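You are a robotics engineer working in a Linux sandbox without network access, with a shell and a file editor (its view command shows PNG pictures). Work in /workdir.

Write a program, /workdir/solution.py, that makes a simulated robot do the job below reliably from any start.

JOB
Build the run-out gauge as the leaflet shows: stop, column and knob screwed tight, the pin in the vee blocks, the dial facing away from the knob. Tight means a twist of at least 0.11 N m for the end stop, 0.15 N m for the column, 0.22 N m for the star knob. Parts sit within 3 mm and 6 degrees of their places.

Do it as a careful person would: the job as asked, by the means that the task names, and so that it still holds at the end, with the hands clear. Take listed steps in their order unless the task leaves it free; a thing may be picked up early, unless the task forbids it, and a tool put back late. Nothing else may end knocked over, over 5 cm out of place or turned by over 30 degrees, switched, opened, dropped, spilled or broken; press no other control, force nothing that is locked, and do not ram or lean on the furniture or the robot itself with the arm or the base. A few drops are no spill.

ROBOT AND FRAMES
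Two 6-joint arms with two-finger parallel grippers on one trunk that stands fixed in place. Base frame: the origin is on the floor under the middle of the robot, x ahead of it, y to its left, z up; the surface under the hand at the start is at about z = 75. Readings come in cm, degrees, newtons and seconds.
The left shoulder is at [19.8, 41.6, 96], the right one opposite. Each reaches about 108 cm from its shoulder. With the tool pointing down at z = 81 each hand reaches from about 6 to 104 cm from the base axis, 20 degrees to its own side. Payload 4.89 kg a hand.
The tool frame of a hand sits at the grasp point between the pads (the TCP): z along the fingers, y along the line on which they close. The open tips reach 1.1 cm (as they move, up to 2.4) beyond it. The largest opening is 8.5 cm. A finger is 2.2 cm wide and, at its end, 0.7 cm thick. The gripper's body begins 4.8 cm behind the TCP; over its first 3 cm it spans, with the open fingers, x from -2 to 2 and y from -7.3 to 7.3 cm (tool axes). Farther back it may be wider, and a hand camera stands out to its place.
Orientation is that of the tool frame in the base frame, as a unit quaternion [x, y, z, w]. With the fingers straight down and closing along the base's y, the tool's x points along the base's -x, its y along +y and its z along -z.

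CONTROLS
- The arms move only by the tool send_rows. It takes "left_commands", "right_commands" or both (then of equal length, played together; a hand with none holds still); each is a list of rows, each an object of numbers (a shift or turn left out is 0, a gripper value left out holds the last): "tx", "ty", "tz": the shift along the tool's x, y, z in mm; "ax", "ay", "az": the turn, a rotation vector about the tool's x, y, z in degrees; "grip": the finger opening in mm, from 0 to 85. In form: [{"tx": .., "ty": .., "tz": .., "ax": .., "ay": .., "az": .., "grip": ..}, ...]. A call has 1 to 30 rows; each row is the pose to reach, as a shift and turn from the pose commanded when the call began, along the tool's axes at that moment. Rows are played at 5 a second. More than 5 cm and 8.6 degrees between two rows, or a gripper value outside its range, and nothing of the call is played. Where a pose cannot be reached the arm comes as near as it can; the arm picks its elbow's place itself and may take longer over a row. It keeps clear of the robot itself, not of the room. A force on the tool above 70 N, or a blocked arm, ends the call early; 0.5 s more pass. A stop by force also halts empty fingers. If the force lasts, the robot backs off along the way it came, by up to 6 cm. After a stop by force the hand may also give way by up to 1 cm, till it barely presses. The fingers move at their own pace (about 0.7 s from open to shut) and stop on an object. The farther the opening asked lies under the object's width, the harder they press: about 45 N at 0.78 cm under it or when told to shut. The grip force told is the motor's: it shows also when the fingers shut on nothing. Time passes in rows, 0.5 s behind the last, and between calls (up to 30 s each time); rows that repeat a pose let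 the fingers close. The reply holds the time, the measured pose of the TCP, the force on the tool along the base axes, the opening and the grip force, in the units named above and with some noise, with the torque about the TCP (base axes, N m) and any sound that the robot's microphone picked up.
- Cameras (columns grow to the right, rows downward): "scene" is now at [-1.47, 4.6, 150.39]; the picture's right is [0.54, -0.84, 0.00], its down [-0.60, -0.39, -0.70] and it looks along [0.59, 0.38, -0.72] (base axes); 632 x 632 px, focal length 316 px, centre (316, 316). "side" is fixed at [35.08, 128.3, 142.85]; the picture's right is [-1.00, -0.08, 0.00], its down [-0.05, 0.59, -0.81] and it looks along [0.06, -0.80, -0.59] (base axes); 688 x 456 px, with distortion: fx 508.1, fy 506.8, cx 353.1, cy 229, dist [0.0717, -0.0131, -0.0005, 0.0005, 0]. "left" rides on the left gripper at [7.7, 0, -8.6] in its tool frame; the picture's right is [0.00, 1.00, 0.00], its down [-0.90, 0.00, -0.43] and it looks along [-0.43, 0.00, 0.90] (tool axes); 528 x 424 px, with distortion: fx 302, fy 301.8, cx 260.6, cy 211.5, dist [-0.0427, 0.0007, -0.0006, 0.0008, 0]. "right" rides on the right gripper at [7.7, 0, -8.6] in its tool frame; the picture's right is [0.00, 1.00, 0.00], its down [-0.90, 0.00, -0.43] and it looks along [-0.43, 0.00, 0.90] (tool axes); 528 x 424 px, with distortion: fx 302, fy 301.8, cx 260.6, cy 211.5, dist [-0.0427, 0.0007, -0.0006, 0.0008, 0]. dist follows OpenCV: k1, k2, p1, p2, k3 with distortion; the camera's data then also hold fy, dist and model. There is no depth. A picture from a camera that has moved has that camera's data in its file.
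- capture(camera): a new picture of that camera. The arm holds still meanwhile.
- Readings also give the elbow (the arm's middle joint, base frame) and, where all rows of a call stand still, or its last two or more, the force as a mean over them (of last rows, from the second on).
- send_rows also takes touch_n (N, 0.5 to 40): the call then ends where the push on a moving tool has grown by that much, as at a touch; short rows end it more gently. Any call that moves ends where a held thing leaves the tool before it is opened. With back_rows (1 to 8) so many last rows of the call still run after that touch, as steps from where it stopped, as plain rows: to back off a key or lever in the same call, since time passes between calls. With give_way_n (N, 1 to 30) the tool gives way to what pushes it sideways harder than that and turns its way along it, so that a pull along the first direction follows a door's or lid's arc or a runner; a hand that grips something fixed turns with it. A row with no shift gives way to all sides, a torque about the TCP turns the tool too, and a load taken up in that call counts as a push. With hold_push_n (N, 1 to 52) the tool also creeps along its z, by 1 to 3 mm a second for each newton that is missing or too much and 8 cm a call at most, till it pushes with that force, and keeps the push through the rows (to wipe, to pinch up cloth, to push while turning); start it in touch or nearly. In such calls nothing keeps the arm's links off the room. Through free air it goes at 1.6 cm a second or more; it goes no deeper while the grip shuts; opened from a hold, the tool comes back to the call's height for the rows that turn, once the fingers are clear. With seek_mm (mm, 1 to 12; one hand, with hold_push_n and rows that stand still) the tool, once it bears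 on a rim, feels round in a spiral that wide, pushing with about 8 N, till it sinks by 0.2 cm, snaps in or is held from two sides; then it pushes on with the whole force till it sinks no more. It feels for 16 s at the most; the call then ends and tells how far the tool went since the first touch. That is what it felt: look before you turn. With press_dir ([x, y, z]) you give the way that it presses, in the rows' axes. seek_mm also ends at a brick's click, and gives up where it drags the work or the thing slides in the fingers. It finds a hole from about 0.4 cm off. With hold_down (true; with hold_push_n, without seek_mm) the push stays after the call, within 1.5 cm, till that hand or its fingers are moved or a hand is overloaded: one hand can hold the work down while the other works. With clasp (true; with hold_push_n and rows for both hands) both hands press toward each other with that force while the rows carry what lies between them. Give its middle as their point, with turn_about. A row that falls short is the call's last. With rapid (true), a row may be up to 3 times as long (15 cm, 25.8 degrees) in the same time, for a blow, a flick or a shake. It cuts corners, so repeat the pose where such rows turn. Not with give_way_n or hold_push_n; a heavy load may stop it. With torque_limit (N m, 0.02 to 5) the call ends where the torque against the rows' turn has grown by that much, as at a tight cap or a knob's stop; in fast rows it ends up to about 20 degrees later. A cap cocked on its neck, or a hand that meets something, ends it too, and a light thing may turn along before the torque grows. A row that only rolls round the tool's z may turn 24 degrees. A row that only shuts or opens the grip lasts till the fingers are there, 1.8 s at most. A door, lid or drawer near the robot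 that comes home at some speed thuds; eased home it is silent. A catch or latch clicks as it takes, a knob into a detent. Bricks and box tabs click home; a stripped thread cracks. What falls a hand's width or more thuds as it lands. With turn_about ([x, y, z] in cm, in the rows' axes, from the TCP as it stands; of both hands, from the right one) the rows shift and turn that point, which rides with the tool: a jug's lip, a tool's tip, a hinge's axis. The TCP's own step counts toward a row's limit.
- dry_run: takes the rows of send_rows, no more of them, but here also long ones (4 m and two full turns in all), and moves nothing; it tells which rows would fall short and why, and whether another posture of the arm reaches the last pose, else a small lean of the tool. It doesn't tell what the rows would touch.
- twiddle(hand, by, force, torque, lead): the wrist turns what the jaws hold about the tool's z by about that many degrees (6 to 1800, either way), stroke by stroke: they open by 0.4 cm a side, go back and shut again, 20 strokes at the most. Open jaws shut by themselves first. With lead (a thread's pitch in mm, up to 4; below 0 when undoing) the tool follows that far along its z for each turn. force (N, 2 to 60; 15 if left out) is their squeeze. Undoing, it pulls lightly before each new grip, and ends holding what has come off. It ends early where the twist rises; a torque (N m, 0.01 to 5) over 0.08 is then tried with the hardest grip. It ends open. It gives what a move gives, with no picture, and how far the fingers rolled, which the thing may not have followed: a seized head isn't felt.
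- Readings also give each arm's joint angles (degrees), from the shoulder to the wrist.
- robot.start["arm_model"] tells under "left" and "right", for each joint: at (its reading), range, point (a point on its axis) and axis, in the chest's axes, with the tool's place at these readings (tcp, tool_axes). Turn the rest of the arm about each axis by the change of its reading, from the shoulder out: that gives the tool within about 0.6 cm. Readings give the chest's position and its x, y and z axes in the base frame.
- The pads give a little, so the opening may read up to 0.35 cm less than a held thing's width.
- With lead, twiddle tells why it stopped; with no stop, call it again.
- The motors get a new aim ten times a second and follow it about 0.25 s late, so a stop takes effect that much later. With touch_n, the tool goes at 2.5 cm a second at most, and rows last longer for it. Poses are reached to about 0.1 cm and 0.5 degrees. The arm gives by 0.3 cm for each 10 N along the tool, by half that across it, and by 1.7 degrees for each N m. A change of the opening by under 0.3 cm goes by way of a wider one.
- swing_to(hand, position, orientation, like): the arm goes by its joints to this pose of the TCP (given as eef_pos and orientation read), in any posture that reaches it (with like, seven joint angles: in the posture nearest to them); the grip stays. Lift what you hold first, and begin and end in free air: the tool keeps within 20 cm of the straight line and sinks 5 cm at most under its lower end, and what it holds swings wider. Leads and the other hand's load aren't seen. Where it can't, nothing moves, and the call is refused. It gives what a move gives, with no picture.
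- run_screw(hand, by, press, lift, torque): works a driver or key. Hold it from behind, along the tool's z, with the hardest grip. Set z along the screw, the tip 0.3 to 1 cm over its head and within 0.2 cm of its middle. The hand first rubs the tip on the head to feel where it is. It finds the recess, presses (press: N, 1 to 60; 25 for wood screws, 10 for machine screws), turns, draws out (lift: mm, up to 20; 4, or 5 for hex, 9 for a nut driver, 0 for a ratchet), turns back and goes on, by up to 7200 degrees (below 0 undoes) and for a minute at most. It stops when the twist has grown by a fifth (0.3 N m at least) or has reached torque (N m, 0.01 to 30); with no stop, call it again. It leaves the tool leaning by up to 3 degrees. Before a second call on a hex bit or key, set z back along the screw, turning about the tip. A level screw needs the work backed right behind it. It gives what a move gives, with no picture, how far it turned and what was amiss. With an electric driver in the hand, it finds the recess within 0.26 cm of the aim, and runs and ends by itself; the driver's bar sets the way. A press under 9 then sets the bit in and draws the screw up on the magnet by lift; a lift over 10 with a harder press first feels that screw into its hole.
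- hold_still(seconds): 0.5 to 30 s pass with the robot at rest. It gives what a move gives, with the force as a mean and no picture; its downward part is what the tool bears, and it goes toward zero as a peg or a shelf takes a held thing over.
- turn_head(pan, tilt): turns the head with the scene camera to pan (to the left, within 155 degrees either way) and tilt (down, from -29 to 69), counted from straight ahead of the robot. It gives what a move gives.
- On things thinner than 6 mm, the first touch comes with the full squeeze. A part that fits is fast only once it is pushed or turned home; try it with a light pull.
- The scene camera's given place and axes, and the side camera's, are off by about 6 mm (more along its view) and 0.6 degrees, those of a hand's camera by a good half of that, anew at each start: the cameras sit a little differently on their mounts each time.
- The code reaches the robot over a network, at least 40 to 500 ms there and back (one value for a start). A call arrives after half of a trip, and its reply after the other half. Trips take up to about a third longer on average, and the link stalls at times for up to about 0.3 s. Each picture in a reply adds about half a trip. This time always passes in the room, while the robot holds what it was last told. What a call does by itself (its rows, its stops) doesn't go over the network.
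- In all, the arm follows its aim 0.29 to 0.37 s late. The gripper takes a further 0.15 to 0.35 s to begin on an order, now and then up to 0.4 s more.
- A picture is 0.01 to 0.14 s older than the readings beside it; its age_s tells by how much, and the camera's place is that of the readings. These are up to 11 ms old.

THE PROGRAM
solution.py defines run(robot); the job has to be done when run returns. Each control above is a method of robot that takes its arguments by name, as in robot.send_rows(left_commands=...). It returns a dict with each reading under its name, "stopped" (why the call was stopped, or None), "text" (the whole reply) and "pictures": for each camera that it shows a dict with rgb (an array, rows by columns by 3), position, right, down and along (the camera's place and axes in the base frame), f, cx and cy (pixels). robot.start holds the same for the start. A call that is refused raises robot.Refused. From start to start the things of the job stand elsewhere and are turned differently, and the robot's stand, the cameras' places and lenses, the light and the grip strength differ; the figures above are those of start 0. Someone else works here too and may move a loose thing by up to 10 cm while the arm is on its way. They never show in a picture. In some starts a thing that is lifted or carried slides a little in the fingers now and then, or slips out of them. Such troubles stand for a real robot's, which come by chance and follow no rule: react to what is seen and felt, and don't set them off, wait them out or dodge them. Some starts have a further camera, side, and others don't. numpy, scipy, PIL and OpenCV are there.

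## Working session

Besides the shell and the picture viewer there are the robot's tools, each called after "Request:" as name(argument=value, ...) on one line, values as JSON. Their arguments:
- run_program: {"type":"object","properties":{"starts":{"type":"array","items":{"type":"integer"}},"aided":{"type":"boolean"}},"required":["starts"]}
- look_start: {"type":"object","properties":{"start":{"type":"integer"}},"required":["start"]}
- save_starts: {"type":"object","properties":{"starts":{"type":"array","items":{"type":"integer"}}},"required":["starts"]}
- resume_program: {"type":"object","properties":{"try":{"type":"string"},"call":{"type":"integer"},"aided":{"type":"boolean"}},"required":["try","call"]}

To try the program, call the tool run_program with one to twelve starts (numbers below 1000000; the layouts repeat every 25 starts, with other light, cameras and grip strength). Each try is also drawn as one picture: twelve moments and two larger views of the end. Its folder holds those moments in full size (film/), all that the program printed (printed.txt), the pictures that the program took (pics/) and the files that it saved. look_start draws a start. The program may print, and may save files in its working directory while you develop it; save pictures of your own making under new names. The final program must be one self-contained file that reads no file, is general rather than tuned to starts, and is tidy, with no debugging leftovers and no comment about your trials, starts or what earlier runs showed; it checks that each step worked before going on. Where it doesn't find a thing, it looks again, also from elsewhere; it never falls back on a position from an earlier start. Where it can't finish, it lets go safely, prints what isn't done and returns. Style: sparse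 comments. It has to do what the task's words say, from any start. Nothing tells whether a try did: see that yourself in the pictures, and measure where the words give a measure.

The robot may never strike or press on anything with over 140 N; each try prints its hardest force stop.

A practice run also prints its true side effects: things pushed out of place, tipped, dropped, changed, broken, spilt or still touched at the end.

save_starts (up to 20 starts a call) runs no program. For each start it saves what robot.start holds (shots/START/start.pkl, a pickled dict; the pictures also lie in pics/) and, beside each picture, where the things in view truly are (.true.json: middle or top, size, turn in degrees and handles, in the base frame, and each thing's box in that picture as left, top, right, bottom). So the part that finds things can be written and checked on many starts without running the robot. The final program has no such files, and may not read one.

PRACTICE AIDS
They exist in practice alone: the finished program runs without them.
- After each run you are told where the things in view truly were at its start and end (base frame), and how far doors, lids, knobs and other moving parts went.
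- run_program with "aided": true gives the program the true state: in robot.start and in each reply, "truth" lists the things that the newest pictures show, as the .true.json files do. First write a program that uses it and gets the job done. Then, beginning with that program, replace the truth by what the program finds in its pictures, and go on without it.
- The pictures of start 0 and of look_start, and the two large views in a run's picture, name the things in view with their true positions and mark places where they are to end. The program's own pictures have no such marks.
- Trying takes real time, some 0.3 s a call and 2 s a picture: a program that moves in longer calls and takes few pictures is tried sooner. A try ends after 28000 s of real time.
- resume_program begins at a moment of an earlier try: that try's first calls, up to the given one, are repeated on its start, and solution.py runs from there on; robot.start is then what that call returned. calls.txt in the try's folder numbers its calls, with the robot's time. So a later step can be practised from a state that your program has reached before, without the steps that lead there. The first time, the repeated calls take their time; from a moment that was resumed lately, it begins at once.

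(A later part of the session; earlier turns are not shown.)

View /workdir/pics/show.png

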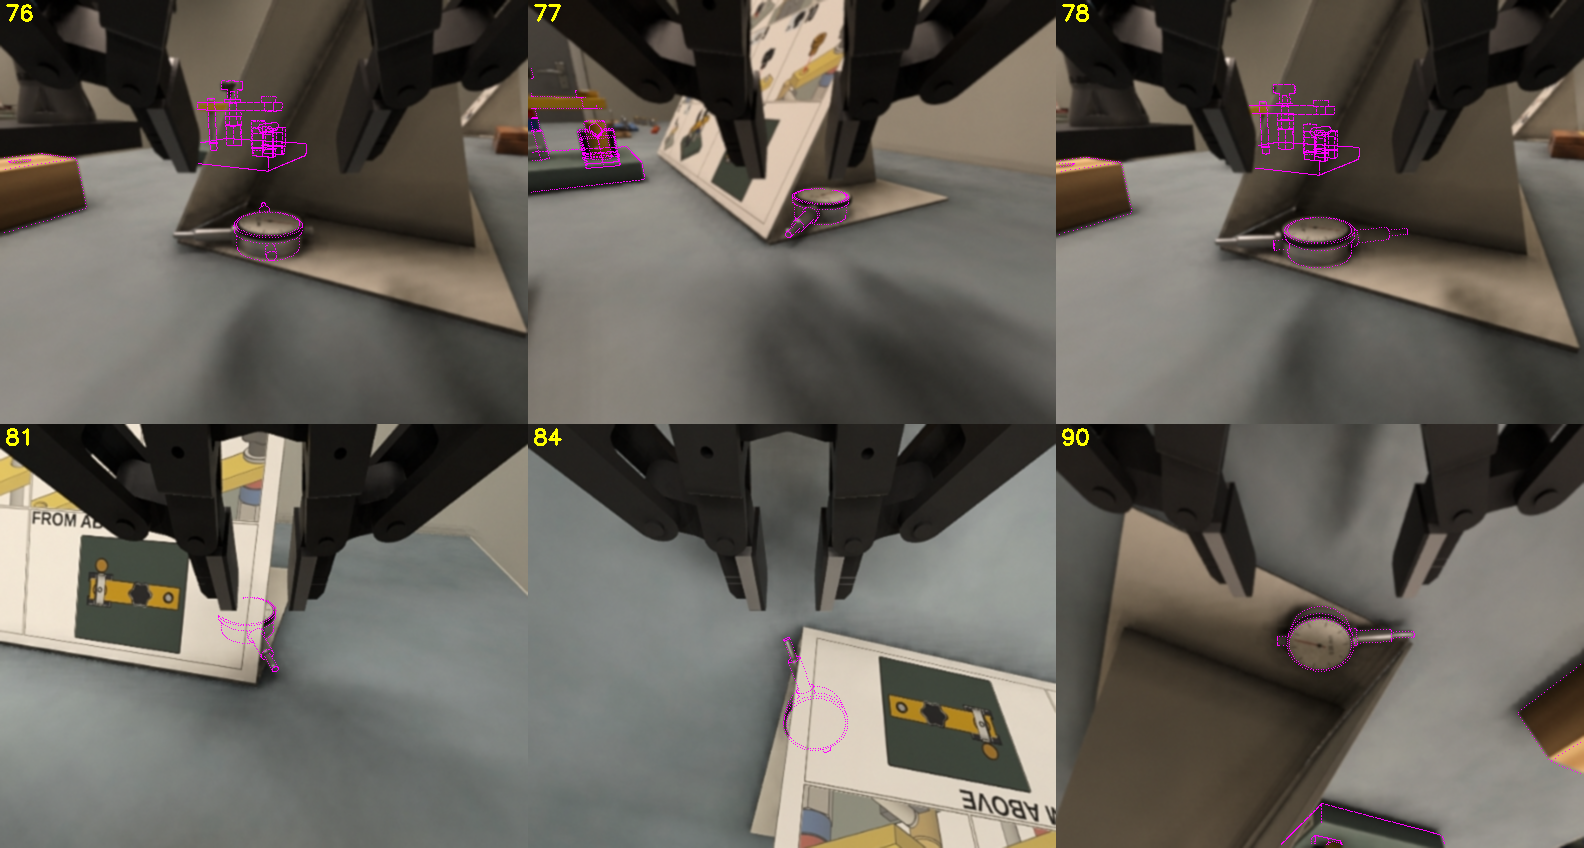

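```bash
cd /workdir && cat src/p2*.py
```

```text
# ---------------------------------------------------------------- seeing

BINS = 8


class Shape(Solid):
    """A solid with the edges that a camera can see: outlines, creases and marks (loop, normal of its face)."""

    def __init__(self, pieces, marks=(), pitch=.2, painted=None):
        super().__init__(pieces)
        edges = [(a, b, n, n, True) for loop, n in marks for a, b in zip(loop, np.roll(loop, -1, 0))]
        marked = len(edges)
        for hull in self.hulls:
            normals = hull.equations[:, :3]
            for i, (triangle, neighbours) in enumerate(zip(hull.simplices, hull.neighbors)):
                for k, j in enumerate(neighbours):
                    bend = normals[i] @ normals[j]
                    if j > i and bend < .9999:
                        edges.append((*hull.points[np.delete(triangle, k)], normals[i], normals[j], bend < .55))
        rows = []
        for k, (a, b, n1, n2, sharp) in enumerate(edges):
            length = norm(b - a)
            n = max(1, round(length / pitch))
            rows += [np.r_[a + (b - a) * (i + .5) / n, (b - a) / length, n1, n2, sharp, k < marked, length / n / pitch]
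                     for i in range(n)]
        rows = np.array(rows)
        self.points, self.tangents, self.face1, self.face2 = np.split(rows[:, :12], 4, 1)
        self.sharp, self.marked = rows[:, 12] > 0, rows[:, 13] > 0
        self.weights = np.minimum(rows[:, 14], 1.5) * np.where(self.marked, 1.5, 1)
        self.cloud = self.surface(.4 if self.radius < 8 else .6 if self.radius < 15 else 1.2)
        inner = np.vstack([p.mean(0) + .65 * (Solid([p]).surface(self.radius / 6) - p.mean(0)) for p in painted or pieces])
        self.inner = inner[np.random.default_rng(0).permutation(len(inner))[:24]]
        self.seen_from = {}

    def edges(self, eye):
        sight = eye - self.points
        front1, front2 = (self.face1 * sight).sum(1) > 0, (self.face2 * sight).sum(1) > 0
        i = np.flatnonzero((front1 ^ front2) | (self.sharp & front1))
        return i[~self.hides(self.points[i], eye)]

    def shares(self, i, eye):
        """The weights of edge samples, the less the more they are foreshortened."""
        return self.weights[i] * norm(np.cross(self.tangents[i], unit(eye - self.points[i])), axis=1)

    def sketch(self, eye, count=64):
        """An even sample of the edges and points just outside the outline, kept for like lines of sight."""
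        key = tuple(np.round(unit(eye - self.centre) * 9))
        if key not in self.seen_from:
            i = self.edges(eye)
            total = np.cumsum(self.shares(i, eye))
            i = i[np.searchsorted(total, (np.arange(count) + .5) / count * total[-1])]
            sight, out = unit(self.points[i] - eye), self.face1[i] + self.face2[i]
            beside = self.points[i] + .6 * unit(out - sight * (out * sight).sum(1, keepdims=True))
            self.seen_from[key] = i, beside[~self.hides(beside + 30 * sight, eye, -.2)][::2]
        return self.seen_from[key]


def printed(brightness, window=np.ones((15, 15))):
    paper, ink = cv2.dilate(brightness, window), cv2.erode(brightness, window)
    return ramp(paper, -.1, .15) * ramp(paper - ink, .15, .35)


Placed = namedtuple('Placed', 'shape pose')
TINTS = {
    'table': lambda r, g, b: ramp(np.hypot(r - g, b - g), .09, .05) * ramp(g, -1.1, -.8),
    'green': lambda r, g, b: (.6 + .4 * ramp(g - b, .02, .05)) * ramp(g - r, -.05, -.01),
    'print': lambda r, g, b: printed(g) * ramp(g, -.4, 0),
    'wood': lambda r, g, b: ramp(r - b, .25, .5) * ramp(r - g, .1, .2),
    'yellow': lambda r, g, b: ramp(g - b - 1.2 * (r - g), .1, .3) * ramp(r - g, 0, .1),
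    'blue': lambda r, g, b: ramp(b - r, .2, .6),
    'red': lambda r, g, b: ramp(r - g, .4, .8),
    'black': lambda r, g, b: ramp(np.maximum(r, b), -.15, -.55),
    'steel': lambda r, g, b: ramp(abs(r - b), .6, .4) * ramp(g, -1.3, -.9),
}


class View:
    """A picture freed of lens distortion. Colours are taken relative to the table's."""

    def __init__(self, picture, tool=None, gap=None, mount=np.eye(4), links=()):
        self.tool = tool
        self.K = np.array([[picture['f'], 0, picture['cx'] - .5],
                           [0, picture.get('fy', picture['f']), picture['cy'] - .5], [0, 0, 1]])
        self.height, self.width = picture['rgb'].shape[:2]
        maps = cv2.initUndistortRectifyMap(self.K, np.array(picture.get('dist', np.zeros(5)), float), None, self.K,
                                           (self.width, self.height), cv2.CV_32FC1)
        rgb = cv2.remap(picture['rgb'].astype(np.float32), *maps, cv2.INTER_CUBIC, borderMode=cv2.BORDER_REPLICATE)
        self.rgb = cv2.GaussianBlur(rgb, (0, 0), .7).clip(0, 255)
        self.given = frame(picture['position'], np.c_[picture['right'], picture['down'], picture['along']])
        self.remount(mount)
        self.free = np.zeros((self.height, self.width), np.uint8)
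        self.free[3:-3, 3:-3] = 1
        if tool is not None:
            self.free[-14:] = 0
            for piece in finger_pieces(gap):
                piece[:, 2] = np.maximum(piece[:, 2], -8)
                outline = cv2.convexHull(self.project(apply(tool, piece)).clip(-900, 1500).astype(np.int32))
                cv2.fillConvexPoly(self.free, outline, 0)
                cv2.polylines(self.free, [outline], True, 0, 16 if (mount == np.eye(4)).all() else 3)
        for point in links:
            depth = (point - self.eye) @ self.pose[:3, 2]
            if depth > .6 * norm(point - self.eye):
                centre = self.project(point).clip(-3000, 3000).astype(int).tolist()
                cv2.circle(self.free, centre, int(8 * self.K[0, 0] * norm(point - self.eye) / depth ** 2), 0, -1)
        self.table = np.median(self.rgb[self.free > 0], axis=0)
        self.cache = {}

    def remount(self, mount):
        self.pose = self.given @ mount
        self.eye, self.matrix = self.pose[:3, 3], self.pose[:3, :3] @ self.K.T

    def project(self, points):
        h = (points - self.eye) @ self.matrix
        return h[..., :2] / np.maximum(h[..., 2:], .5)

    def pixel(self, uv):
        u, v = (uv + .5).astype(np.int32).T
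        return (v.clip(0, self.height - 1) * self.width + u.clip(0, self.width - 1)).T

    def scale(self, point):
        return self.K[0, 0] / max((point - self.eye) @ self.pose[:3, 2], 5)

    def depths(self, things):
        """For each pixel, how far one can see past the fingers and these things."""
        depth = np.where(self.free > 0, np.float32(1e3), np.float32(-1e3))
        for thing in things:
            eye, rays = apply(inv(thing.pose), self.eye), inv(self.matrix) @ thing.pose[:3, :3]
            if (apply(thing.pose, thing.shape.centre) - self.eye) @ self.pose[:3, 2] < -thing.shape.radius:
                continue
            for piece, planes in zip(thing.shape.pieces, np.split(thing.shape.planes, thing.shape.first[1:])):
                h = (apply(thing.pose, piece) - self.eye) @ self.matrix
                uv = h[:, :2] / h[:, 2:] if h[:, 2].min() > 1 else np.array([[0, 0], [self.width, self.height]])
                u0, v0 = np.clip(uv.min(0), 0, [self.width, self.height]).astype(int)
                u1, v1 = np.clip(uv.max(0) + 2, 0, [self.width, self.height]).astype(int)
                u, v = np.arange(u0, u1, dtype=np.float32), np.arange(v0, v1, dtype=np.float32)[:, None]
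                enter, leave = np.zeros((v1 - v0, u1 - u0), np.float32), np.float32(1e3)
                for (a, b, c), outside in zip((planes[:, :3] @ rays.T).tolist(), (planes[:, :3] @ eye + planes[:, 3]).tolist()):
                    closing = -(a * u + b * v + c)
                    t = outside / np.maximum(closing, 1e-6) if outside > 0 else outside / np.minimum(closing, -1e-6)
                    enter, leave = (np.maximum(enter, t), leave) if outside > 0 else (enter, np.minimum(leave, t))
                window = depth[v0:v1, u0:u1]
                np.minimum(window, np.where(enter < leave, enter, 1e3), out=window)
        return depth.ravel()

    def shows(self, points, depths):
        return (points - self.eye) @ self.pose[:3, 2] < depths[self.pixel(self.project(points))] + .15

    def balance(self, spots, things=()):
        """Takes the table's colour from these spots on it."""
        points = spots[self.shows(spots, self.depths(things))]
        if len(points) > 20:
            self.table = np.median(self.rgb.reshape(-1, 3)[self.pixel(self.project(points))], axis=0)
            self.cache = {}

    def tint(self, name):
        """For each pixel, how well it suits a colour, in percent."""
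        if name not in self.cache:
            logs = np.log((cv2.GaussianBlur(self.rgb, (0, 0), .8) + 6) / (self.table + 6))
            self.cache[name] = (100 * TINTS[name](*cv2.split(logs))).astype(np.int8).ravel()
        return self.cache[name]

    def response(self, spread):
        """For each edge direction and pixel, how surely such an edge lies within the spread, in percent."""
        spread = min((0, 1, 2, 3, 5, 8), key=lambda s: abs(s - spread))
        if spread not in self.cache:
            rgb = self.rgb / np.float32(self.table.mean())
            gx, gy = cv2.Sobel(rgb, -1, 1, 0, scale=1 / 8), cv2.Sobel(rgb, -1, 0, 1, scale=1 / 8)
            xx, xy, yy = [(a * b).mean(2) for a, b in ((gx, gx), (gx, gy), (gy, gy))]
            size = np.sqrt(xx + yy)
            crest = ramp(size / (cv2.dilate(size, np.ones((3, 3))) + 1e-6), .6, .9) * ramp(size, .008, .05)
            normal = np.arctan2(2 * xy, xx - yy) / 2
            maps = []
            for k in range(BINS):
                edge = crest * ramp(abs(np.cos(normal - k * np.pi / BINS)), .8, .97)
                near = cv2.dilate(edge, cv2.getStructuringElement(cv2.MORPH_ELLIPSE, (2 * spread + 1,) * 2))
                near = cv2.GaussianBlur(near, (0, 0), .5 + .3 * spread)
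                maps.append((100 * near - 60 * cv2.blur(near, (21 + 6 * spread,) * 2)).round().astype(np.int8).ravel())
            self.cache[spread] = np.array(maps)
        return self.cache[spread]

    def trace(self, shape, T, i):
        """Pixels and normals of edge samples."""
        points = apply(T, shape.points[i])
        uv = self.project(points)
        along = unit(self.project(points + .02 * shape.tangents[i] @ T[:3, :3].T) - uv)
        return uv, np.c_[-along[:, 1], along[:, 0]]

    def outline(self, shape, T, depths):
        i = shape.edges(apply(inv(T), self.eye))
        i = i[self.shows(apply(T, shape.points[i]), depths)]
        return (i, *self.trace(shape, T, i))

    def snap(self, uv, normals, reach):
        """Offset and strength of the likeliest edge along each normal."""
        d = np.arange(-reach - 1, reach + 1.01, .5)
        q = (uv[:, None] + normals[:, None] * d[:, None]).astype(np.float32)
        profile = cv2.remap(self.rgb, q[..., 0], q[..., 1], cv2.INTER_LINEAR)
        slope = norm(profile[:, 2:] - profile[:, :-2], axis=2)
        d, middle, rows = d[2:-2], slope[:, 1:-1], np.arange(len(uv))
        peak = (middle >= slope[:, :-2]) & (middle >= slope[:, 2:])
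        j = (peak * np.sqrt(middle) * np.exp(-.85 * (d / reach) ** 2)).argmax(1)
        a, b, c = slope[rows, j], slope[rows, j + 1], slope[rows, j + 2]
        return d[j] + (.25 * (a - c) / np.minimum(a - 2 * b + c, -1e-3)).clip(-.5, .5), peak[rows, j] * ramp(b, 2, 16)

    def roughness(self, T, radius, z):
        """How much the brightness changes along a cylinder about this height, on the side that faces the camera."""
        facing = heading(apply(inv(T), self.eye))
        rim = np.array([rot(Z, facing + a) @ X for a in range(-60, 61, 8)]) * radius
        uv = self.project(apply(T, rim[:, None] + np.outer(z + np.arange(-.35, .36, .07), Z))).astype(np.float32)
        if not self.free.ravel()[self.pixel(uv)].all():
            return np.nan
        shade = np.log(cv2.remap(self.rgb, uv[..., 0], uv[..., 1], cv2.INTER_LINEAR).mean(2) + 25)
        return ((shade[:, 4:] - 2 * shade[:, 2:-2] + shade[:, :-4]) ** 2).mean()

    def contrast(self, shape, T, U):
        """How much darker it is where only pose T puts a shape than where only pose U does, over all such pixels."""
        here, there = (self.depths([Placed(shape, P)]) < 500 for P in (T, U))
        shade, count = np.log(self.rgb.mean(2).ravel() + 10), min((here & ~there).sum(), (there & ~here).sum())
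        return count and count * (shade[there & ~here].mean() - shade[here & ~there].mean())

    def match(self, shape, tint, T, shifts, slack, depths):
        """For each shift of the pose: the share of its edges in view, and how well edges, colour and ground agree."""
        i, beside = shape.sketch(apply(inv(T), self.eye))
        normals = self.trace(shape, T, i)[1]
        bins = np.round(np.arctan2(normals[:, 1], normals[:, 0]) / np.pi * BINS).astype(int) % BINS
        h = ((apply(T, np.r_[shape.points[i], shape.inner, beside]) - self.eye) @ self.matrix).astype(np.float32)
        h = h + (shifts @ self.matrix).astype(np.float32)[:, None]
        pixel = self.pixel(h[..., :2] / np.maximum(h[..., 2:], .5))
        n, m = len(i), len(i) + len(shape.inner)
        seen, ground = h[:, :m, 2] < depths[pixel[:, :m]] + .15, (depths[pixel[:, m:]] > 500) & (T[2, 3] < TABLE + 5)
        edges = self.response(slack * self.scale(T[:3, 3]))[bins, pixel[:, :n]] * seen[:, :n] * np.float32(.01)
        mean = edges.sum(1) / (seen[:, :n].sum(1) + 1)
        facing = np.cos((bins[:, None] - np.arange(BINS)) * np.pi / BINS) ** 6
        weakest = ((edges @ facing + mean[:, None]) / (seen[:, :n] @ facing + 1)).min(1)
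        colour = (self.tint(tint)[pixel[:, n:m]] * seen[:, n:]).sum(1) / 100 / (seen[:, n:].sum(1) + .5)
        bare = ((self.tint('table')[pixel[:, m:]] * ground).sum(1) / 100 + 3) / (ground.sum(1) + 3)
        share = seen[:, :n].mean(1)
        return share, ((mean + weakest) / 2).clip(0) * ramp(colour, -.1, .6) * ramp(bare, -.1, .75) * ramp(share, -1.5, .9)


def rate(sights, shape, tint, T, shifts=np.zeros((1, 3)), slack=.05, least_seen=.45):
    """How well a shape at this pose, and at its shifts, explains the views; sights are (view, depths)."""
    total, weight = np.zeros(len(shifts)), np.zeros(len(shifts))
    centre = apply(T, shape.centre)
    for view, depths in sights:
        uv, scale = view.project(centre), view.scale(centre)
        if (abs(uv - view.K[:2, 2]) < view.K[:2, 2] + (shape.radius + 3) * scale).all():
            share, score = view.match(shape, tint, T, shifts, slack, depths)
            share = share ** 2 * min(1, scale * shape.radius / 16)
            total, weight = total + share * score, weight + share
    return total / np.maximum(weight, least_seen)


def exposure(sights, shape, T):
    """The largest share of a shape's edges that one of the views would show."""
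    return max((view.match(shape, 'table', T, np.zeros((1, 3)), .05, depths)[0][0] for view, depths in sights), default=0)


def promising(sights, shape, tint, rest, spots):
    """The spots over which the views show the right colour, with edges all round."""
    middle = spots + apply(rest, shape.centre) * Z
    votes, shown = np.zeros(len(spots)), np.zeros(len(spots))
    for view, depths in sights:
        seen = view.shows(middle, depths)
        if seen.any():
            size = int(np.clip(view.scale(middle[seen].mean(0)) * min(shape.radius, 3), 3, 41))
            likely = cv2.blur(ramp(view.tint(tint), 40, 70).reshape(view.height, -1).astype(np.float32), (size, size))
            if shape.radius < 8:
                for edges in view.response(1).reshape(BINS // 2, 2, view.height, -1) > 40:
                    likely *= cv2.dilate(edges.any(0).astype(np.uint8), np.ones((2 * size + 3,) * 2))
            votes += seen * ramp(likely.ravel()[view.pixel(view.project(middle))], .1, .3)
            shown += seen
    return spots[votes > .6 * shown]


def scan(sights, shape, tint, rests, spots, step, keep):
    """The best few poses among these rest poses, centred over these spots."""
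    tiles, found = np.unique(spots[:, :2] // max(5, step * 12), axis=0, return_inverse=True)[1].ravel(), []
    for k in np.unique(tiles):
        tile = spots[tiles == k]
        centre = tile.mean(0)
        clearest = sorted(sights, key=lambda s: -s[0].shows(tile + Z, s[1]).mean() * s[0].scale(centre))[:3]
        for rest in rests:
            T = shifted(rest, centre - apply(rest, shape.centre) * [1, 1, 0])
            scores = rate(clearest if shape.radius < 8 else sights, shape, tint, T, tile - centre, step * .6)
            found.append((scores.max(), shifted(T, tile[scores.argmax()] - centre)))
    best = []
    for score, T in sorted(found, key=lambda f: -f[0]):
        if score > .05 and len(best) < keep and all(distance(T, B) > 3 * step or turn_between(T, B) > 40 for B in best):
            best.append(T)
    return best


def fit(scene, sigma, reaches=(6, 4, 3, 2, 2)):
    """Least-squares match of edges. scene(x) lists (view, depths, shape, pose); sigma bounds each unknown."""
    sigma = np.array(sigma, float)
    x = np.zeros(len(sigma))
    for reach in reaches:
        samples = []
        for k, (view, depths, shape, T) in enumerate(scene(x)):
            i, uv, normals = view.outline(shape, T, depths)
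            if len(i):
                offset, strength = view.snap(uv, normals, reach)
                samples.append((k, i, uv + normals * offset[:, None], normals, strength * shape.shares(i, apply(inv(T), view.eye))))
        if not samples:
            break

        def misfit(x):
            items = scene(x)
            return np.concatenate([((items[k][0].project(apply(items[k][3], items[k][2].points[i])) - edge) * normals).sum(1)
                                   for k, i, edge, normals, _ in samples])

        strength, start = np.concatenate([s[4] for s in samples]), misfit(x)
        J = np.array([(misfit(x + e * 1e-3) - start) / 1e-3 for e in np.eye(len(x))]).T
        change = 0 * x
        for k in range(6):
            w = strength / (1 + ((start + J @ change) / max(.5, reach * .6 ** (k + 1))) ** 2)
            change = np.linalg.solve(J.T @ (J * w[:, None]) + np.diag(sigma ** -2), -J.T @ (w * start) - x / sigma ** 2)
        x = x + change
    return x


def refine(sights, shape, T, reaches=(4, 3, 2, 2), sigma=(1, 1, 10)):
    """The pose shifted and turned on its support, to suit the views."""
    centre = apply(T, shape.centre)

    def moved(x):
        return about(centre, slide(*x)) @ T

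    return moved(fit(lambda x: [(view, depths, shape, moved(x)) for view, depths in sights], sigma, reaches))


def sharpen(sights, shape, tint, T, step, swing):
    """The best of a fine grid of poses round this one, refined."""
    centre, shifts = apply(T, shape.centre), disc((0, 0), step, step / 4.01) * [1, 1, 0]
    poses = [about(centre, spin(a)) @ T for a in np.linspace(-swing, swing, 7 if swing else 1)]
    scores = np.array([rate(sights, shape, tint, P, shifts, step / 6) for P in poses])
    k, j = np.unravel_index(scores.argmax(), scores.shape)
    return refine(sights, shape, shifted(poses[k], shifts[j]), (3, 2, 2))


def search(sights, shape, tint, rests, spots, step, keep=6):
    """Likely poses as (score, pose)."""
    swing = .8 * turn_between(*rests[:2]) if len(rests) > 1 else 0
    poses = [sharpen(sights, shape, tint, T, step, swing) for T in scan(sights, shape, tint, rests, spots, step, keep)]
    return [(rate(sights, shape, tint, T)[0], T) for T in poses]


def propped(sights, shape, tint, T, support):
    """Likely poses near this one, as (score, pose), for a thing that leans with its lowest point at this height."""
    def ranked(T, turns, reach):
        found, shifts = [], disc((0, 0), reach, reach / 4.01) * [1, 1, 0]
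        for P in [about(apply(T, shape.centre), turn) @ T for turn in turns]:
            P = raised(P, support - shape.lowest(P))
            scores = rate(sights, shape, tint, P, shifts, reach / 6)
            found.append((scores.max(), shifted(P, shifts[scores.argmax()])))
        return [P for _, P in sorted(found, key=lambda f: -f[0])]

    def leans(step, count):
        return [spin(k * step, axis) for k in range(count + 1) for axis in circle(1, 0, n=6 * k or 1)]

    def polished(T):
        T = ranked(T, [spin(a, T[:3, 2]) for a in range(0, 360, 6)], .5)[0]
        T = ranked(T, leans(4, 2), .4)[0]
        centre = frame(apply(T, shape.centre))
        x = fit(lambda x: [(*sight, shape, centre @ nudge(x) @ inv(centre) @ T) for sight in sights], [.3, .3, .1, 4, 4, 4], (3, 2, 2))
        return centre @ nudge(x) @ inv(centre) @ T

    return [(rate(sights, shape, tint, P)[0], P) for P in map(polished, ranked(T, leans(11, 4), 1.4)[:4])]


def table_edge(sights, origin, outward, distances):
    """The nearest long straight edge at the table's height, as (normal, offset), or None."""
    lines = []
    for turn in range(-21, 22):
        normal = rot(Z, turn) @ outward
        along = np.cross(Z, normal)
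        points = origin + distances[:, None, None] * normal + np.arange(-33, 34, 1.5)[:, None] * along
        total, count = 0, 12
        for view, depths in sights:
            uv = view.project(points)
            du, dv = np.moveaxis(view.project(points + .1 * along) - uv, -1, 0)
            bins = np.round(np.arctan2(du, -dv) / np.pi * BINS).astype(int) % BINS
            seen = view.shows(points, depths)
            total = total + (view.response(2)[bins, view.pixel(uv)] * seen).sum(1) / 100
            count = count + seen.sum(1)
        lines += [(score, d, normal) for score, d in zip(total / count, distances)]
    best = max(line[0] for line in lines)
    if best < .2:
        return None
    nearest = min(d for score, d, _ in lines if score > .7 * best)
    _, d, normal = max((line for line in lines if line[1] < nearest + 1), key=lambda line: line[0])
    return normal, origin @ normal + d
```

```bash
cd /workdir && cat src/p0*.py src/p1*.py; cat dev/ed.py; grep -h "CAL" runs/023_*/log.txt
```

```text
"""Builds the run-out gauge. Lengths are in cm, angles in degrees, poses are 4 x 4 matrices."""
from collections import namedtuple
from contextlib import suppress
from functools import lru_cache
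from itertools import chain, product

import cv2
import numpy as np
from numpy.linalg import inv, norm
from scipy.spatial import ConvexHull, Delaunay, cKDTree
from scipy.spatial.transform import Rotation

X, Y, Z = np.eye(3)
TABLE = 75.0


class Trouble(Exception):
    """A step did not go as planned."""


class OutOfReach(Trouble):
    """A part cannot be taken as it lies."""


class FellShort(Trouble):
    """An arm did not get to where it was sent."""


# ---------------------------------------------------------------- geometry

def rot(axis, angle=1.0):
    return cv2.Rodrigues(np.asarray(axis, float) * np.radians(angle))[0]


def rotvec(R):
    return Rotation.from_matrix(R).as_rotvec(degrees=True)


def unit(v):
    return v / (norm(v, axis=-1, keepdims=True) + 1e-12)


def frame(p=(0, 0, 0), R=np.eye(3)):
    T = np.eye(4)
    T[:3, :3], T[:3, 3] = R, p
    return T


def spin(angle, axis=Z):
    return frame(R=rot(axis, angle))


def nudge(v):
    return frame(v[:3], rot(v[3:]))


def slide(x, y, yaw, z=0.0):
    return frame((x, y, z), rot(Z, yaw))


def apply(T, points):
    return np.asarray(points, float) @ T[:3, :3].T + T[:3, 3]


def shifted(T, shift):
    return frame(T[:3, 3] + shift, T[:3, :3])


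def about(point, motion):
    """The motion taken about a point, along the axes that the point is given in."""
    return frame(point) @ motion @ frame(-np.asarray(point))


def blend(a, b, share):
    turn = rot(rotvec(a[:3, :3].T @ b[:3, :3]), share)
    return frame(a[:3, 3] + (b[:3, 3] - a[:3, 3]) * share, a[:3, :3] @ turn)


def raised(T, height):
    return shifted(T, height * Z)


def backed(T, length):
    return T @ frame(-length * Z)


def level_gap(p, q):
    return norm((p - q)[..., :2], axis=-1)


def distance(a, b):
    return norm(a[:3, 3] - b[:3, 3])


def angle_between(u, v):
    return np.degrees(np.arccos(np.clip(u @ v, -1, 1)))


def turn_between(a, b):
    return np.degrees(np.arccos(np.clip(((a[:3, :3] * b[:3, :3]).sum() - 1) / 2, -1, 1)))


def wrap(angle, period=360):
    return (angle + period / 2) % period - period / 2


def heading(v):
    return np.degrees(np.arctan2(v[1], v[0]))


def aligning(u, v):
    """The least rotation that takes the direction u to v."""
    return rot(unit(np.cross(u, v)), angle_between(u, v))


def pointing_down(yaw, pitch=0.0):
    """Tool axes with the camera behind the fingers, which lean by pitch toward the heading yaw."""
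    return rot(Z, yaw) @ rot(-Y, pitch) @ np.diag([-1.0, 1.0, -1.0])


def box(x0, x1, y0, y1, z0, z1):
    return np.array(list(product((x0, x1), (y0, y1), (z0, z1))), float)


def circle(r, z, x=0.0, y=0.0, n=24):
    a = np.arange(n) * 2 * np.pi / n
    return np.c_[x + r * np.cos(a), y + r * np.sin(a), np.full(n, z)]


def oblong(x, y, width, length, z):
    return np.array([(x + i * width / 2, y + j * length / 2, z) for i, j in ((-1, -1), (1, -1), (1, 1), (-1, 1))])


def cylinder(r, z0, z1, bevel=0.0, x=0.0, y=0.0, n=24):
    rings = [(r - bevel, z0), (r, z0 + bevel), (r, z1 - bevel), (r - bevel, z1)] if bevel else [(r, z0), (r, z1)]
    return np.vstack([circle(a, z, x, y, n) for a, z in rings])


def disc(centre, radius, step):
    """Grid points within a circle, at the table's height."""
    ticks = np.arange(-(radius // step), radius // step + 1) * step
    grid = np.array(list(product(ticks, ticks, [0.0])))
    return grid[norm(grid, axis=1) <= radius] + [centre[0], centre[1], TABLE]


def ramp(value, low, high):
    return np.clip((value - low) / (high - low), 0, 1)


class Solid:
    """A union of convex pieces."""

    def __init__(self, pieces):
        self.pieces = pieces
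        self.hulls = [ConvexHull(p) for p in pieces]
        planes = [np.unique(h.equations.round(5), axis=0) for h in self.hulls]
        self.first = np.cumsum([0] + [len(p) for p in planes[:-1]])
        self.planes = np.vstack(planes)
        self.corners = np.vstack(pieces)
        self.centre = (self.corners.min(0) + self.corners.max(0)) / 2
        self.radius = norm(self.corners - self.centre, axis=1).max()

    def gap_to(self, points, limit=4.0):
        """Distance to the nearest point, erring low; negative inside."""
        near = points[((points - self.centre) ** 2).sum(1) < (self.radius + limit) ** 2]
        if not len(near):
            return limit
        depth = self.planes[:, :3] @ near.T + self.planes[:, 3:]
        return min(limit, min(part.max(0).min() for part in np.split(depth, self.first[1:])))

    def lowest(self, T):
        return apply(T, self.corners)[:, 2].min()

    def hides(self, points, eye, shrink=0.03):
        a = points @ self.planes[:, :3].T + self.planes[:, 3] + shrink
        b = self.planes[:, :3] @ eye + self.planes[:, 3] + shrink
        t = a / (a - b + 1e-12)
        enter = np.maximum.reduceat(np.where(a > 0, np.where(b > 0, 2, t), 0), self.first, axis=1)
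        leave = np.minimum.reduceat(np.where((b > 0) & (a <= 0), t, 1), self.first, axis=1)
        return (enter < leave).any(1)

    def surface(self, pitch):
        points = []
        for hull in self.hulls:
            for a, b, c in hull.points[hull.simplices]:
                n = int(max(norm(b - a), norm(c - a), norm(c - b)) / pitch * 1.5) + 1
                u, v = np.triu_indices(n + 1)
                points.append(a + np.outer(u, b - a) / n + np.outer(v - u, c - a) / n)
        points = np.vstack(points)
        return points[np.unique(np.round(points / pitch), axis=0, return_index=True)[1]]


# ---------------------------------------------------------------- the robot's body

SIDES = ('left', 'right')
MIRROR = {'left': np.diag([1.0, -1.0, 1.0, 1.0]), 'right': np.eye(4)}
ROOT = np.array([6.0, -42.0, 96.0])
UPPER, FORE, OFFSET, WRIST, HAND = 42.5, 39.2, 13.4, 10.0, 24.2
LIMITS = np.array([[-165, 165], [-90, 108], [14, 158], [-60, 268], [15, 165], [-168, 168]])
OPEN = 8.5
LENS = np.array([7.7, 0.0, -8.6])
LENS_PITCH = 25.5


def root_of(side):
    return apply(MIRROR[side], ROOT)


def joints(side, T):
    """Joint angles for a tool pose, or None where it is out of reach."""
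    T = MIRROR[side] @ T @ MIRROR[side]
    x, t = T[:3, 0], T[:3, 2]
    wrist = T[:3, 3] - HAND * t - ROOT
    radius = np.hypot(*wrist[:2])
    if radius <= OFFSET + 1:
        return None
    pan = np.arctan2(wrist[1], wrist[0]) - np.arcsin(OFFSET / radius)
    u, v = np.array([np.cos(pan), np.sin(pan), 0]), np.array([-np.sin(pan), np.cos(pan), 0])
    w = unit(t @ u * Z - t[2] * u)
    out, up = (wrist - WRIST * w) @ u, (wrist - WRIST * w)[2]
    c = (out * out + up * up - UPPER ** 2 - FORE ** 2) / (2 * UPPER * FORE)
    if abs(c) > 1:
        return None
    elbow = np.arccos(c)
    lift = np.arctan2(out, up) - np.arctan2(FORE * np.sin(elbow), UPPER + FORE * c)
    q = np.degrees([pan, lift, elbow, lift + elbow - np.arctan2(-w[2], w @ u), np.arccos(np.clip(t @ v, -1, 1)),
                    np.arctan2(T[:3, 1] @ w, -x @ w)])
    return q


def in_range(q):
    return q is not None and bool(((q > LIMITS[:, 0]) & (q < LIMITS[:, 1])).all())


def strain(side, T):
    """How awkward a pose is for an arm; infinite where it is out of reach."""
    q = joints(side, T)
    if not in_range(q):
        return np.inf
    slack = np.minimum(q - LIMITS[:, 0], LIMITS[:, 1] - q)
    return 3 * (ramp(slack, 22, 0) ** 2).sum() + abs(q[5]) / 150 + (angle_between(T[:3, 2], -Z) / 25) ** 2


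def posture(side, q):
    """The tool's pose and the points that the arm runs through, from the shoulder to the gripper."""
    pan, lift, elbow, bend, swing, roll = np.radians(q)
    u, v = np.array([np.cos(pan), np.sin(pan), 0]), np.array([-np.sin(pan), np.cos(pan), 0])
    dip = lift + elbow - bend
    w = np.cos(dip) * u - np.sin(dip) * Z
    t = (-np.sin(dip) * u - np.cos(dip) * Z) * np.sin(swing) + v * np.cos(swing)
    x = -w * np.cos(roll) - np.cross(t, w) * np.sin(roll)
    links = ROOT + np.cumsum([OFFSET * v, UPPER * (np.sin(lift) * u + np.cos(lift) * Z), -OFFSET * v,
                              FORE * (np.sin(lift + elbow) * u + np.cos(lift + elbow) * Z),
                              OFFSET * v, WRIST * w, (HAND - 14) * t], axis=0)
    T = frame(links[-1] + 14 * t, np.c_[x, np.cross(t, x), t])
    return MIRROR[side] @ T @ MIRROR[side], apply(MIRROR[side], links)


def tip_reach(gap):
    """How far the fingertips stand beyond the TCP at this opening."""
    return 2.42 - 5.715 * (1 - np.sqrt(1 - ((gap - 1.15) / 11.43) ** 2))


def finger_pieces(gap):
    e, g, pieces = tip_reach(gap), gap / 2, []
    for s in (1, -1):
        pieces.append(np.r_[box(-1.1, 1.1, s * g, s * (g + .7), e - 3.8, e),
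                            box(-.9, .9, s * g, s * (g + 1.35), e - 3.8, e - .6)])
        pieces.append(np.r_[box(-1.4, 1.4, s * g, s * (g + 1.4), e - 3.8, e - 3.7),
                            box(-1.7, 1.7, s * (g - .1), s * (g + 3.3), e - 5, e - 4.3),
                            box(-2, 2, s * .6, s * (6.4 + .23 * g), -9.5, -6.9 - .3 * g)])
    return pieces


@lru_cache(None)
def gripper_at(gap):
    body = [box(-2, 2, -3, 3, -9, -4.8), cylinder(4.3, -16, -8, n=8),
            box(2, 10.4, -1.8, 1.8, -12.4, -8), box(-6, -2, -2.1, 2.1, -12.8, -8.2)]
    return Solid(finger_pieces(gap) + body)


def gripper(gap):
    return gripper_at(round(float(gap), 1))


def trunk(side):
    """Points on the robot that an arm keeps clear of: the trunk and the other arm's upper arm, parked."""
    x, y, _ = posture('right', joints('right', PARKED))[1][0]
    pieces = [box(-11, 17.5, -55.5, 55.5, 76, 80.3), cylinder(5, 80, 156, x=-7, n=8), cylinder(9, 88, 140, x=x, y=-y, n=12)]
    return apply(MIRROR[side], Solid(pieces + [cylinder(8, 80, 104, x=6, y=s, n=12) for s in (42, -42)]).surface(2.0))


PARKED = frame((-4, -88, TABLE + 39), pointing_down(-100))
TRUNK = {side: trunk(side) for side in SIDES}


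def segment_gap(points, a, b):
    share = np.clip((points - a) @ (b - a) / ((b - a) @ (b - a)), 0, 1)
    return np.sqrt(((points - a - np.outer(share, b - a)) ** 2).sum(1).min())


def clearance(side, T, gap, cloud, load=None):
    """Room round the arm and its load at a tool pose; -9 where that pose cannot be taken."""
    q = joints(side, T)
    if not in_range(q):
        return -9.0
    hand, links, to_tool = gripper(gap), posture(side, q)[1], inv(T)
    if hand.lowest(T) < TABLE + .05 or links[:, 2].min() < TABLE + 8:
        return -9.0
    room = hand.gap_to(apply(to_tool, np.r_[cloud, TRUNK[side]]))
    upper_arm = links[0] + np.outer(np.linspace(-.1, .8, 12), links[1] - links[0])
    room = min(room, hand.gap_to(apply(to_tool, upper_arm), 12) - 6.5)
    tall = cloud[cloud[:, 2] > links[2:, 2].min() - 11]
    if len(tall):
        room = min(room, min(segment_gap(tall, a, b) for a, b in zip(links[2:], links[3:])) - 7)
    if load:
        shape, grasp = load
        room = min(room, shape.gap_to(apply(inv(T @ grasp), cloud)), shape.lowest(T @ grasp) - TABLE)
    return room


def straight(a, b, step, turn=8.0):
    n = int(max(1, np.ceil(distance(a, b) / step), np.ceil(turn_between(a, b) / turn)))
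    return [blend(a, b, k / n) for k in range(1, n + 1)]


def paced(path, step, turn):
    """The path as rows of even length, without its first pose."""
    effort = np.cumsum([0] + [max(distance(a, b) / step, turn_between(a, b) / turn, 1e-6)
                              for a, b in zip(path, path[1:])])
    marks = np.linspace(0, effort[-1], int(np.ceil(effort[-1])) + 1)[1:]
    places = np.interp(marks, effort, np.arange(len(path))).clip(0, len(path) - 1.000001)
    return [blend(path[int(p)], path[int(p) + 1], p % 1) for p in places]


def leg(side, start, goal, room, margin):
    """Stretches from start to goal that keep as low as the things below allow, or None."""
    qa, qb = joints(side, start), joints(side, goal)
    if qa is None or not in_range(qb):
        return None
    n = int(max(2, (abs(qb - qa) / [1.4, 1.4, 2.5, 4, 4, 7]).max()))
    path = [posture(side, q)[0] for q in np.linspace(qa, qb, n + 1)]
    run = np.cumsum([0] + [distance(a, b) + turn_between(a, b) / 8 for a, b in zip(path, path[1:])])
    ends = room(start), room(goal)
    needs = np.minimum(margin, np.minimum(max(ends[0], 0) + run / 2, ends[1] + (run[-1] - run) / 2)) - .05
    heights = np.linspace(start[2, 3], goal[2, 3], n + 1)
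    for k in range(1, n):
        while room(raised(path[k], heights[k] - path[k][2, 3])) < needs[k]:
            heights[k] += 1.5
            if heights[k] > TABLE + 48:
                return None
    heights = (heights[None] - abs(run[None] - run[:, None]) * .8).max(1)
    path = [raised(T, z - T[2, 3]) for T, z in zip(path, heights)]
    up, down = [start] + straight(start, path[0], 1.5), [path[-1]] + straight(path[-1], goal, 1.5)
    checks = [(T, needs[0]) for T in up[2:]] + list(zip(path[1:], needs[1:])) + [(T, needs[-1]) for T in down]
    if any(room(T) < need - .4 for T, need in checks):
        return None
    return [part for part in (up, path, down) if part is path or distance(part[0], part[-1]) > .05]


def drawn_in(side, T):
    """A high pose in the same direction, near enough to the shoulder to swing round."""
    out = unit((T[:3, 3] - root_of(side)) * [1, 1, 0])
    return frame(root_of(side) + 47 * out + 18 * Z, pointing_down(heading(out)))


def route(side, start, goal, room, margin=2.0):
    """Stretches that lead from start to goal, if need be backing out and swinging round nearer the shoulder."""
    def way_out(T, length):
        way = [T] + straight(T, backed(T, length), 1.5)
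        return way if length == 0 or all(room(P) > min(room(T), 1.2) - .4 for P in way[1:]) else None

    for detour, back_start, back_goal in product((False, True), (0, 7, 15), (0, 7, 15)):
        out, into = way_out(start, back_start), way_out(goal, back_goal)
        if out is None or into is None:
            continue
        stops = [out[-1]] + ([drawn_in(side, start), drawn_in(side, goal)] if detour else []) + [into[-1]]
        way = [out] if back_start else []
        for a, b in zip(stops, stops[1:]):
            stretches = leg(side, a, b, room, margin)
            if stretches is None:
                break
            way += stretches
        else:
            return way + ([into[::-1]] if back_goal else [])
    return None
def sub(path, old, new):
    s=open(path).read(); assert s.count(old)==1,(path,old,s.count(old)); open(path,'w').write(s.replace(old,new))
def between(path,a,b,new):
    s=open(path).read(); i=s.index(a); j=s.index(b,i) if b else len(s); open(path,'w').write(s[:i]+new+s[j:])
G,K,V,P,H,B,F,T=['/workdir/src/'+n+'.py' for n in 'p0_geometry p1_kinematics p2_vision p3_parts p4_hand p5_bench p6_finder p7_fitter'.split()]
  62    104 CAL left 16 [-0.2  -0.15  0.04] [ 0.02 -0.07  0.02] (46.02 48.61 74.94 y64.7 t0.0)
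  70    115 CAL left 16 [-0.18  0.06  0.52] [-0.14 -0.41  0.35] (39.67 34.50 75.05 y-114.9 t0.0)
  63    115 CAL right 16 [-0.18  0.31 -0.49] [ 0.2  -0.08  0.08] (77.52 -2.00 75.01 y126.9 t0.0)
 101    203 CAL left 10 [-0.06  0.26 -0.55] [ 0.21  0.55 -0.16] (77.49 -1.96 75.08 y127.0 t0.0)
  64    108 CAL left 16 [0.5  0.04 0.3 ] [-0.17 -0.1   0.33] (39.78 46.47 75.18 y-95.5 t0.0)
 450   1215 CAL right 10 [-0.47 -0.37 -0.36] [0.15 0.44 0.28] (39.88 46.39 74.75 y-95.3 t0.0)
  62     98 CAL left 16 [-0.15  0.02  0.35] [ 0.16  0.36 -0.22] (58.63 8.29 75.02 y-51.0 t0.0)
 106    186 CAL right 10 [-0.05 -0.15 -0.31] [-0.01 -0.32  0.19] (58.58 8.32 75.23 y-51.0 t0.0)
  64    105 CAL left 16 [-0.01  0.02 -0.16] [0.19 0.16 0.1 ] (42.91 44.69 75.01 y-154.8 t0.0)
 411   1108 CAL right 10 [ 0.11 -0.27 -0.29] [ 0.49  0.28 -0.44] (42.85 44.73 74.70 y-154.2 t0.0)
  62     93 CAL left 16 [-0.15  0.25 -0.06] [-0.14 -0.22 -0.22] (53.46 45.58 74.98 y93.0 t0.0)
 390   1130 CAL right 10 [0.03 0.06 0.15] [-0.13 -0.16 -0.08] (53.53 45.60 75.13 y93.0 t0.0)
  62     92 CAL left 16 [0.21 0.   0.35] [-0.09  0.12  0.15] (71.31 0.59 75.03 y45.8 t0.0)
  63    109 CAL right 16 [-0.15  0.29  0.24] [-0.18  0.23 -0.01] (69.12 -3.90 75.10 y-36.0 t0.0)
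 321    844 CAL left 10 [-0.1  -0.14  0.31] [ 0.44 -0.7  -0.2 ] (69.01 -3.91 75.09 y-36.0 t0.0)
  63    100 CAL right 16 [0.29 0.24 0.33] [ 0.17 -0.42 -0.06] (75.46 1.18 75.06 y-147.4 t0.0)
 212    578 CAL left 10 [-0.16 -0.14  0.08] [ 0.11 -0.03 -0.  ] (75.46 1.23 75.00 y-147.5 t0.0)
  63    114 CAL right 16 [-0.07  0.26  0.69] [ 0.13  0.06 -0.05] (70.70 -16.94 75.03 y-135.0 t0.0)
 158    411 CAL left 10 [-0.2   0.07  0.49] [0.07 0.3  0.17] (70.61 -16.98 75.11 y-134.8 t0.0)
  63     97 CAL right 16 [0.45 0.09 0.66] [ 0.21 -0.19  0.32] (68.27 -0.08 75.13 y-143.4 t0.0)
 101    170 CAL left 10 [ 0.23 -0.07 -0.67] [-0.02 -0.04 -0.07] (68.31 -0.03 75.02 y-143.5 t0.0)
```

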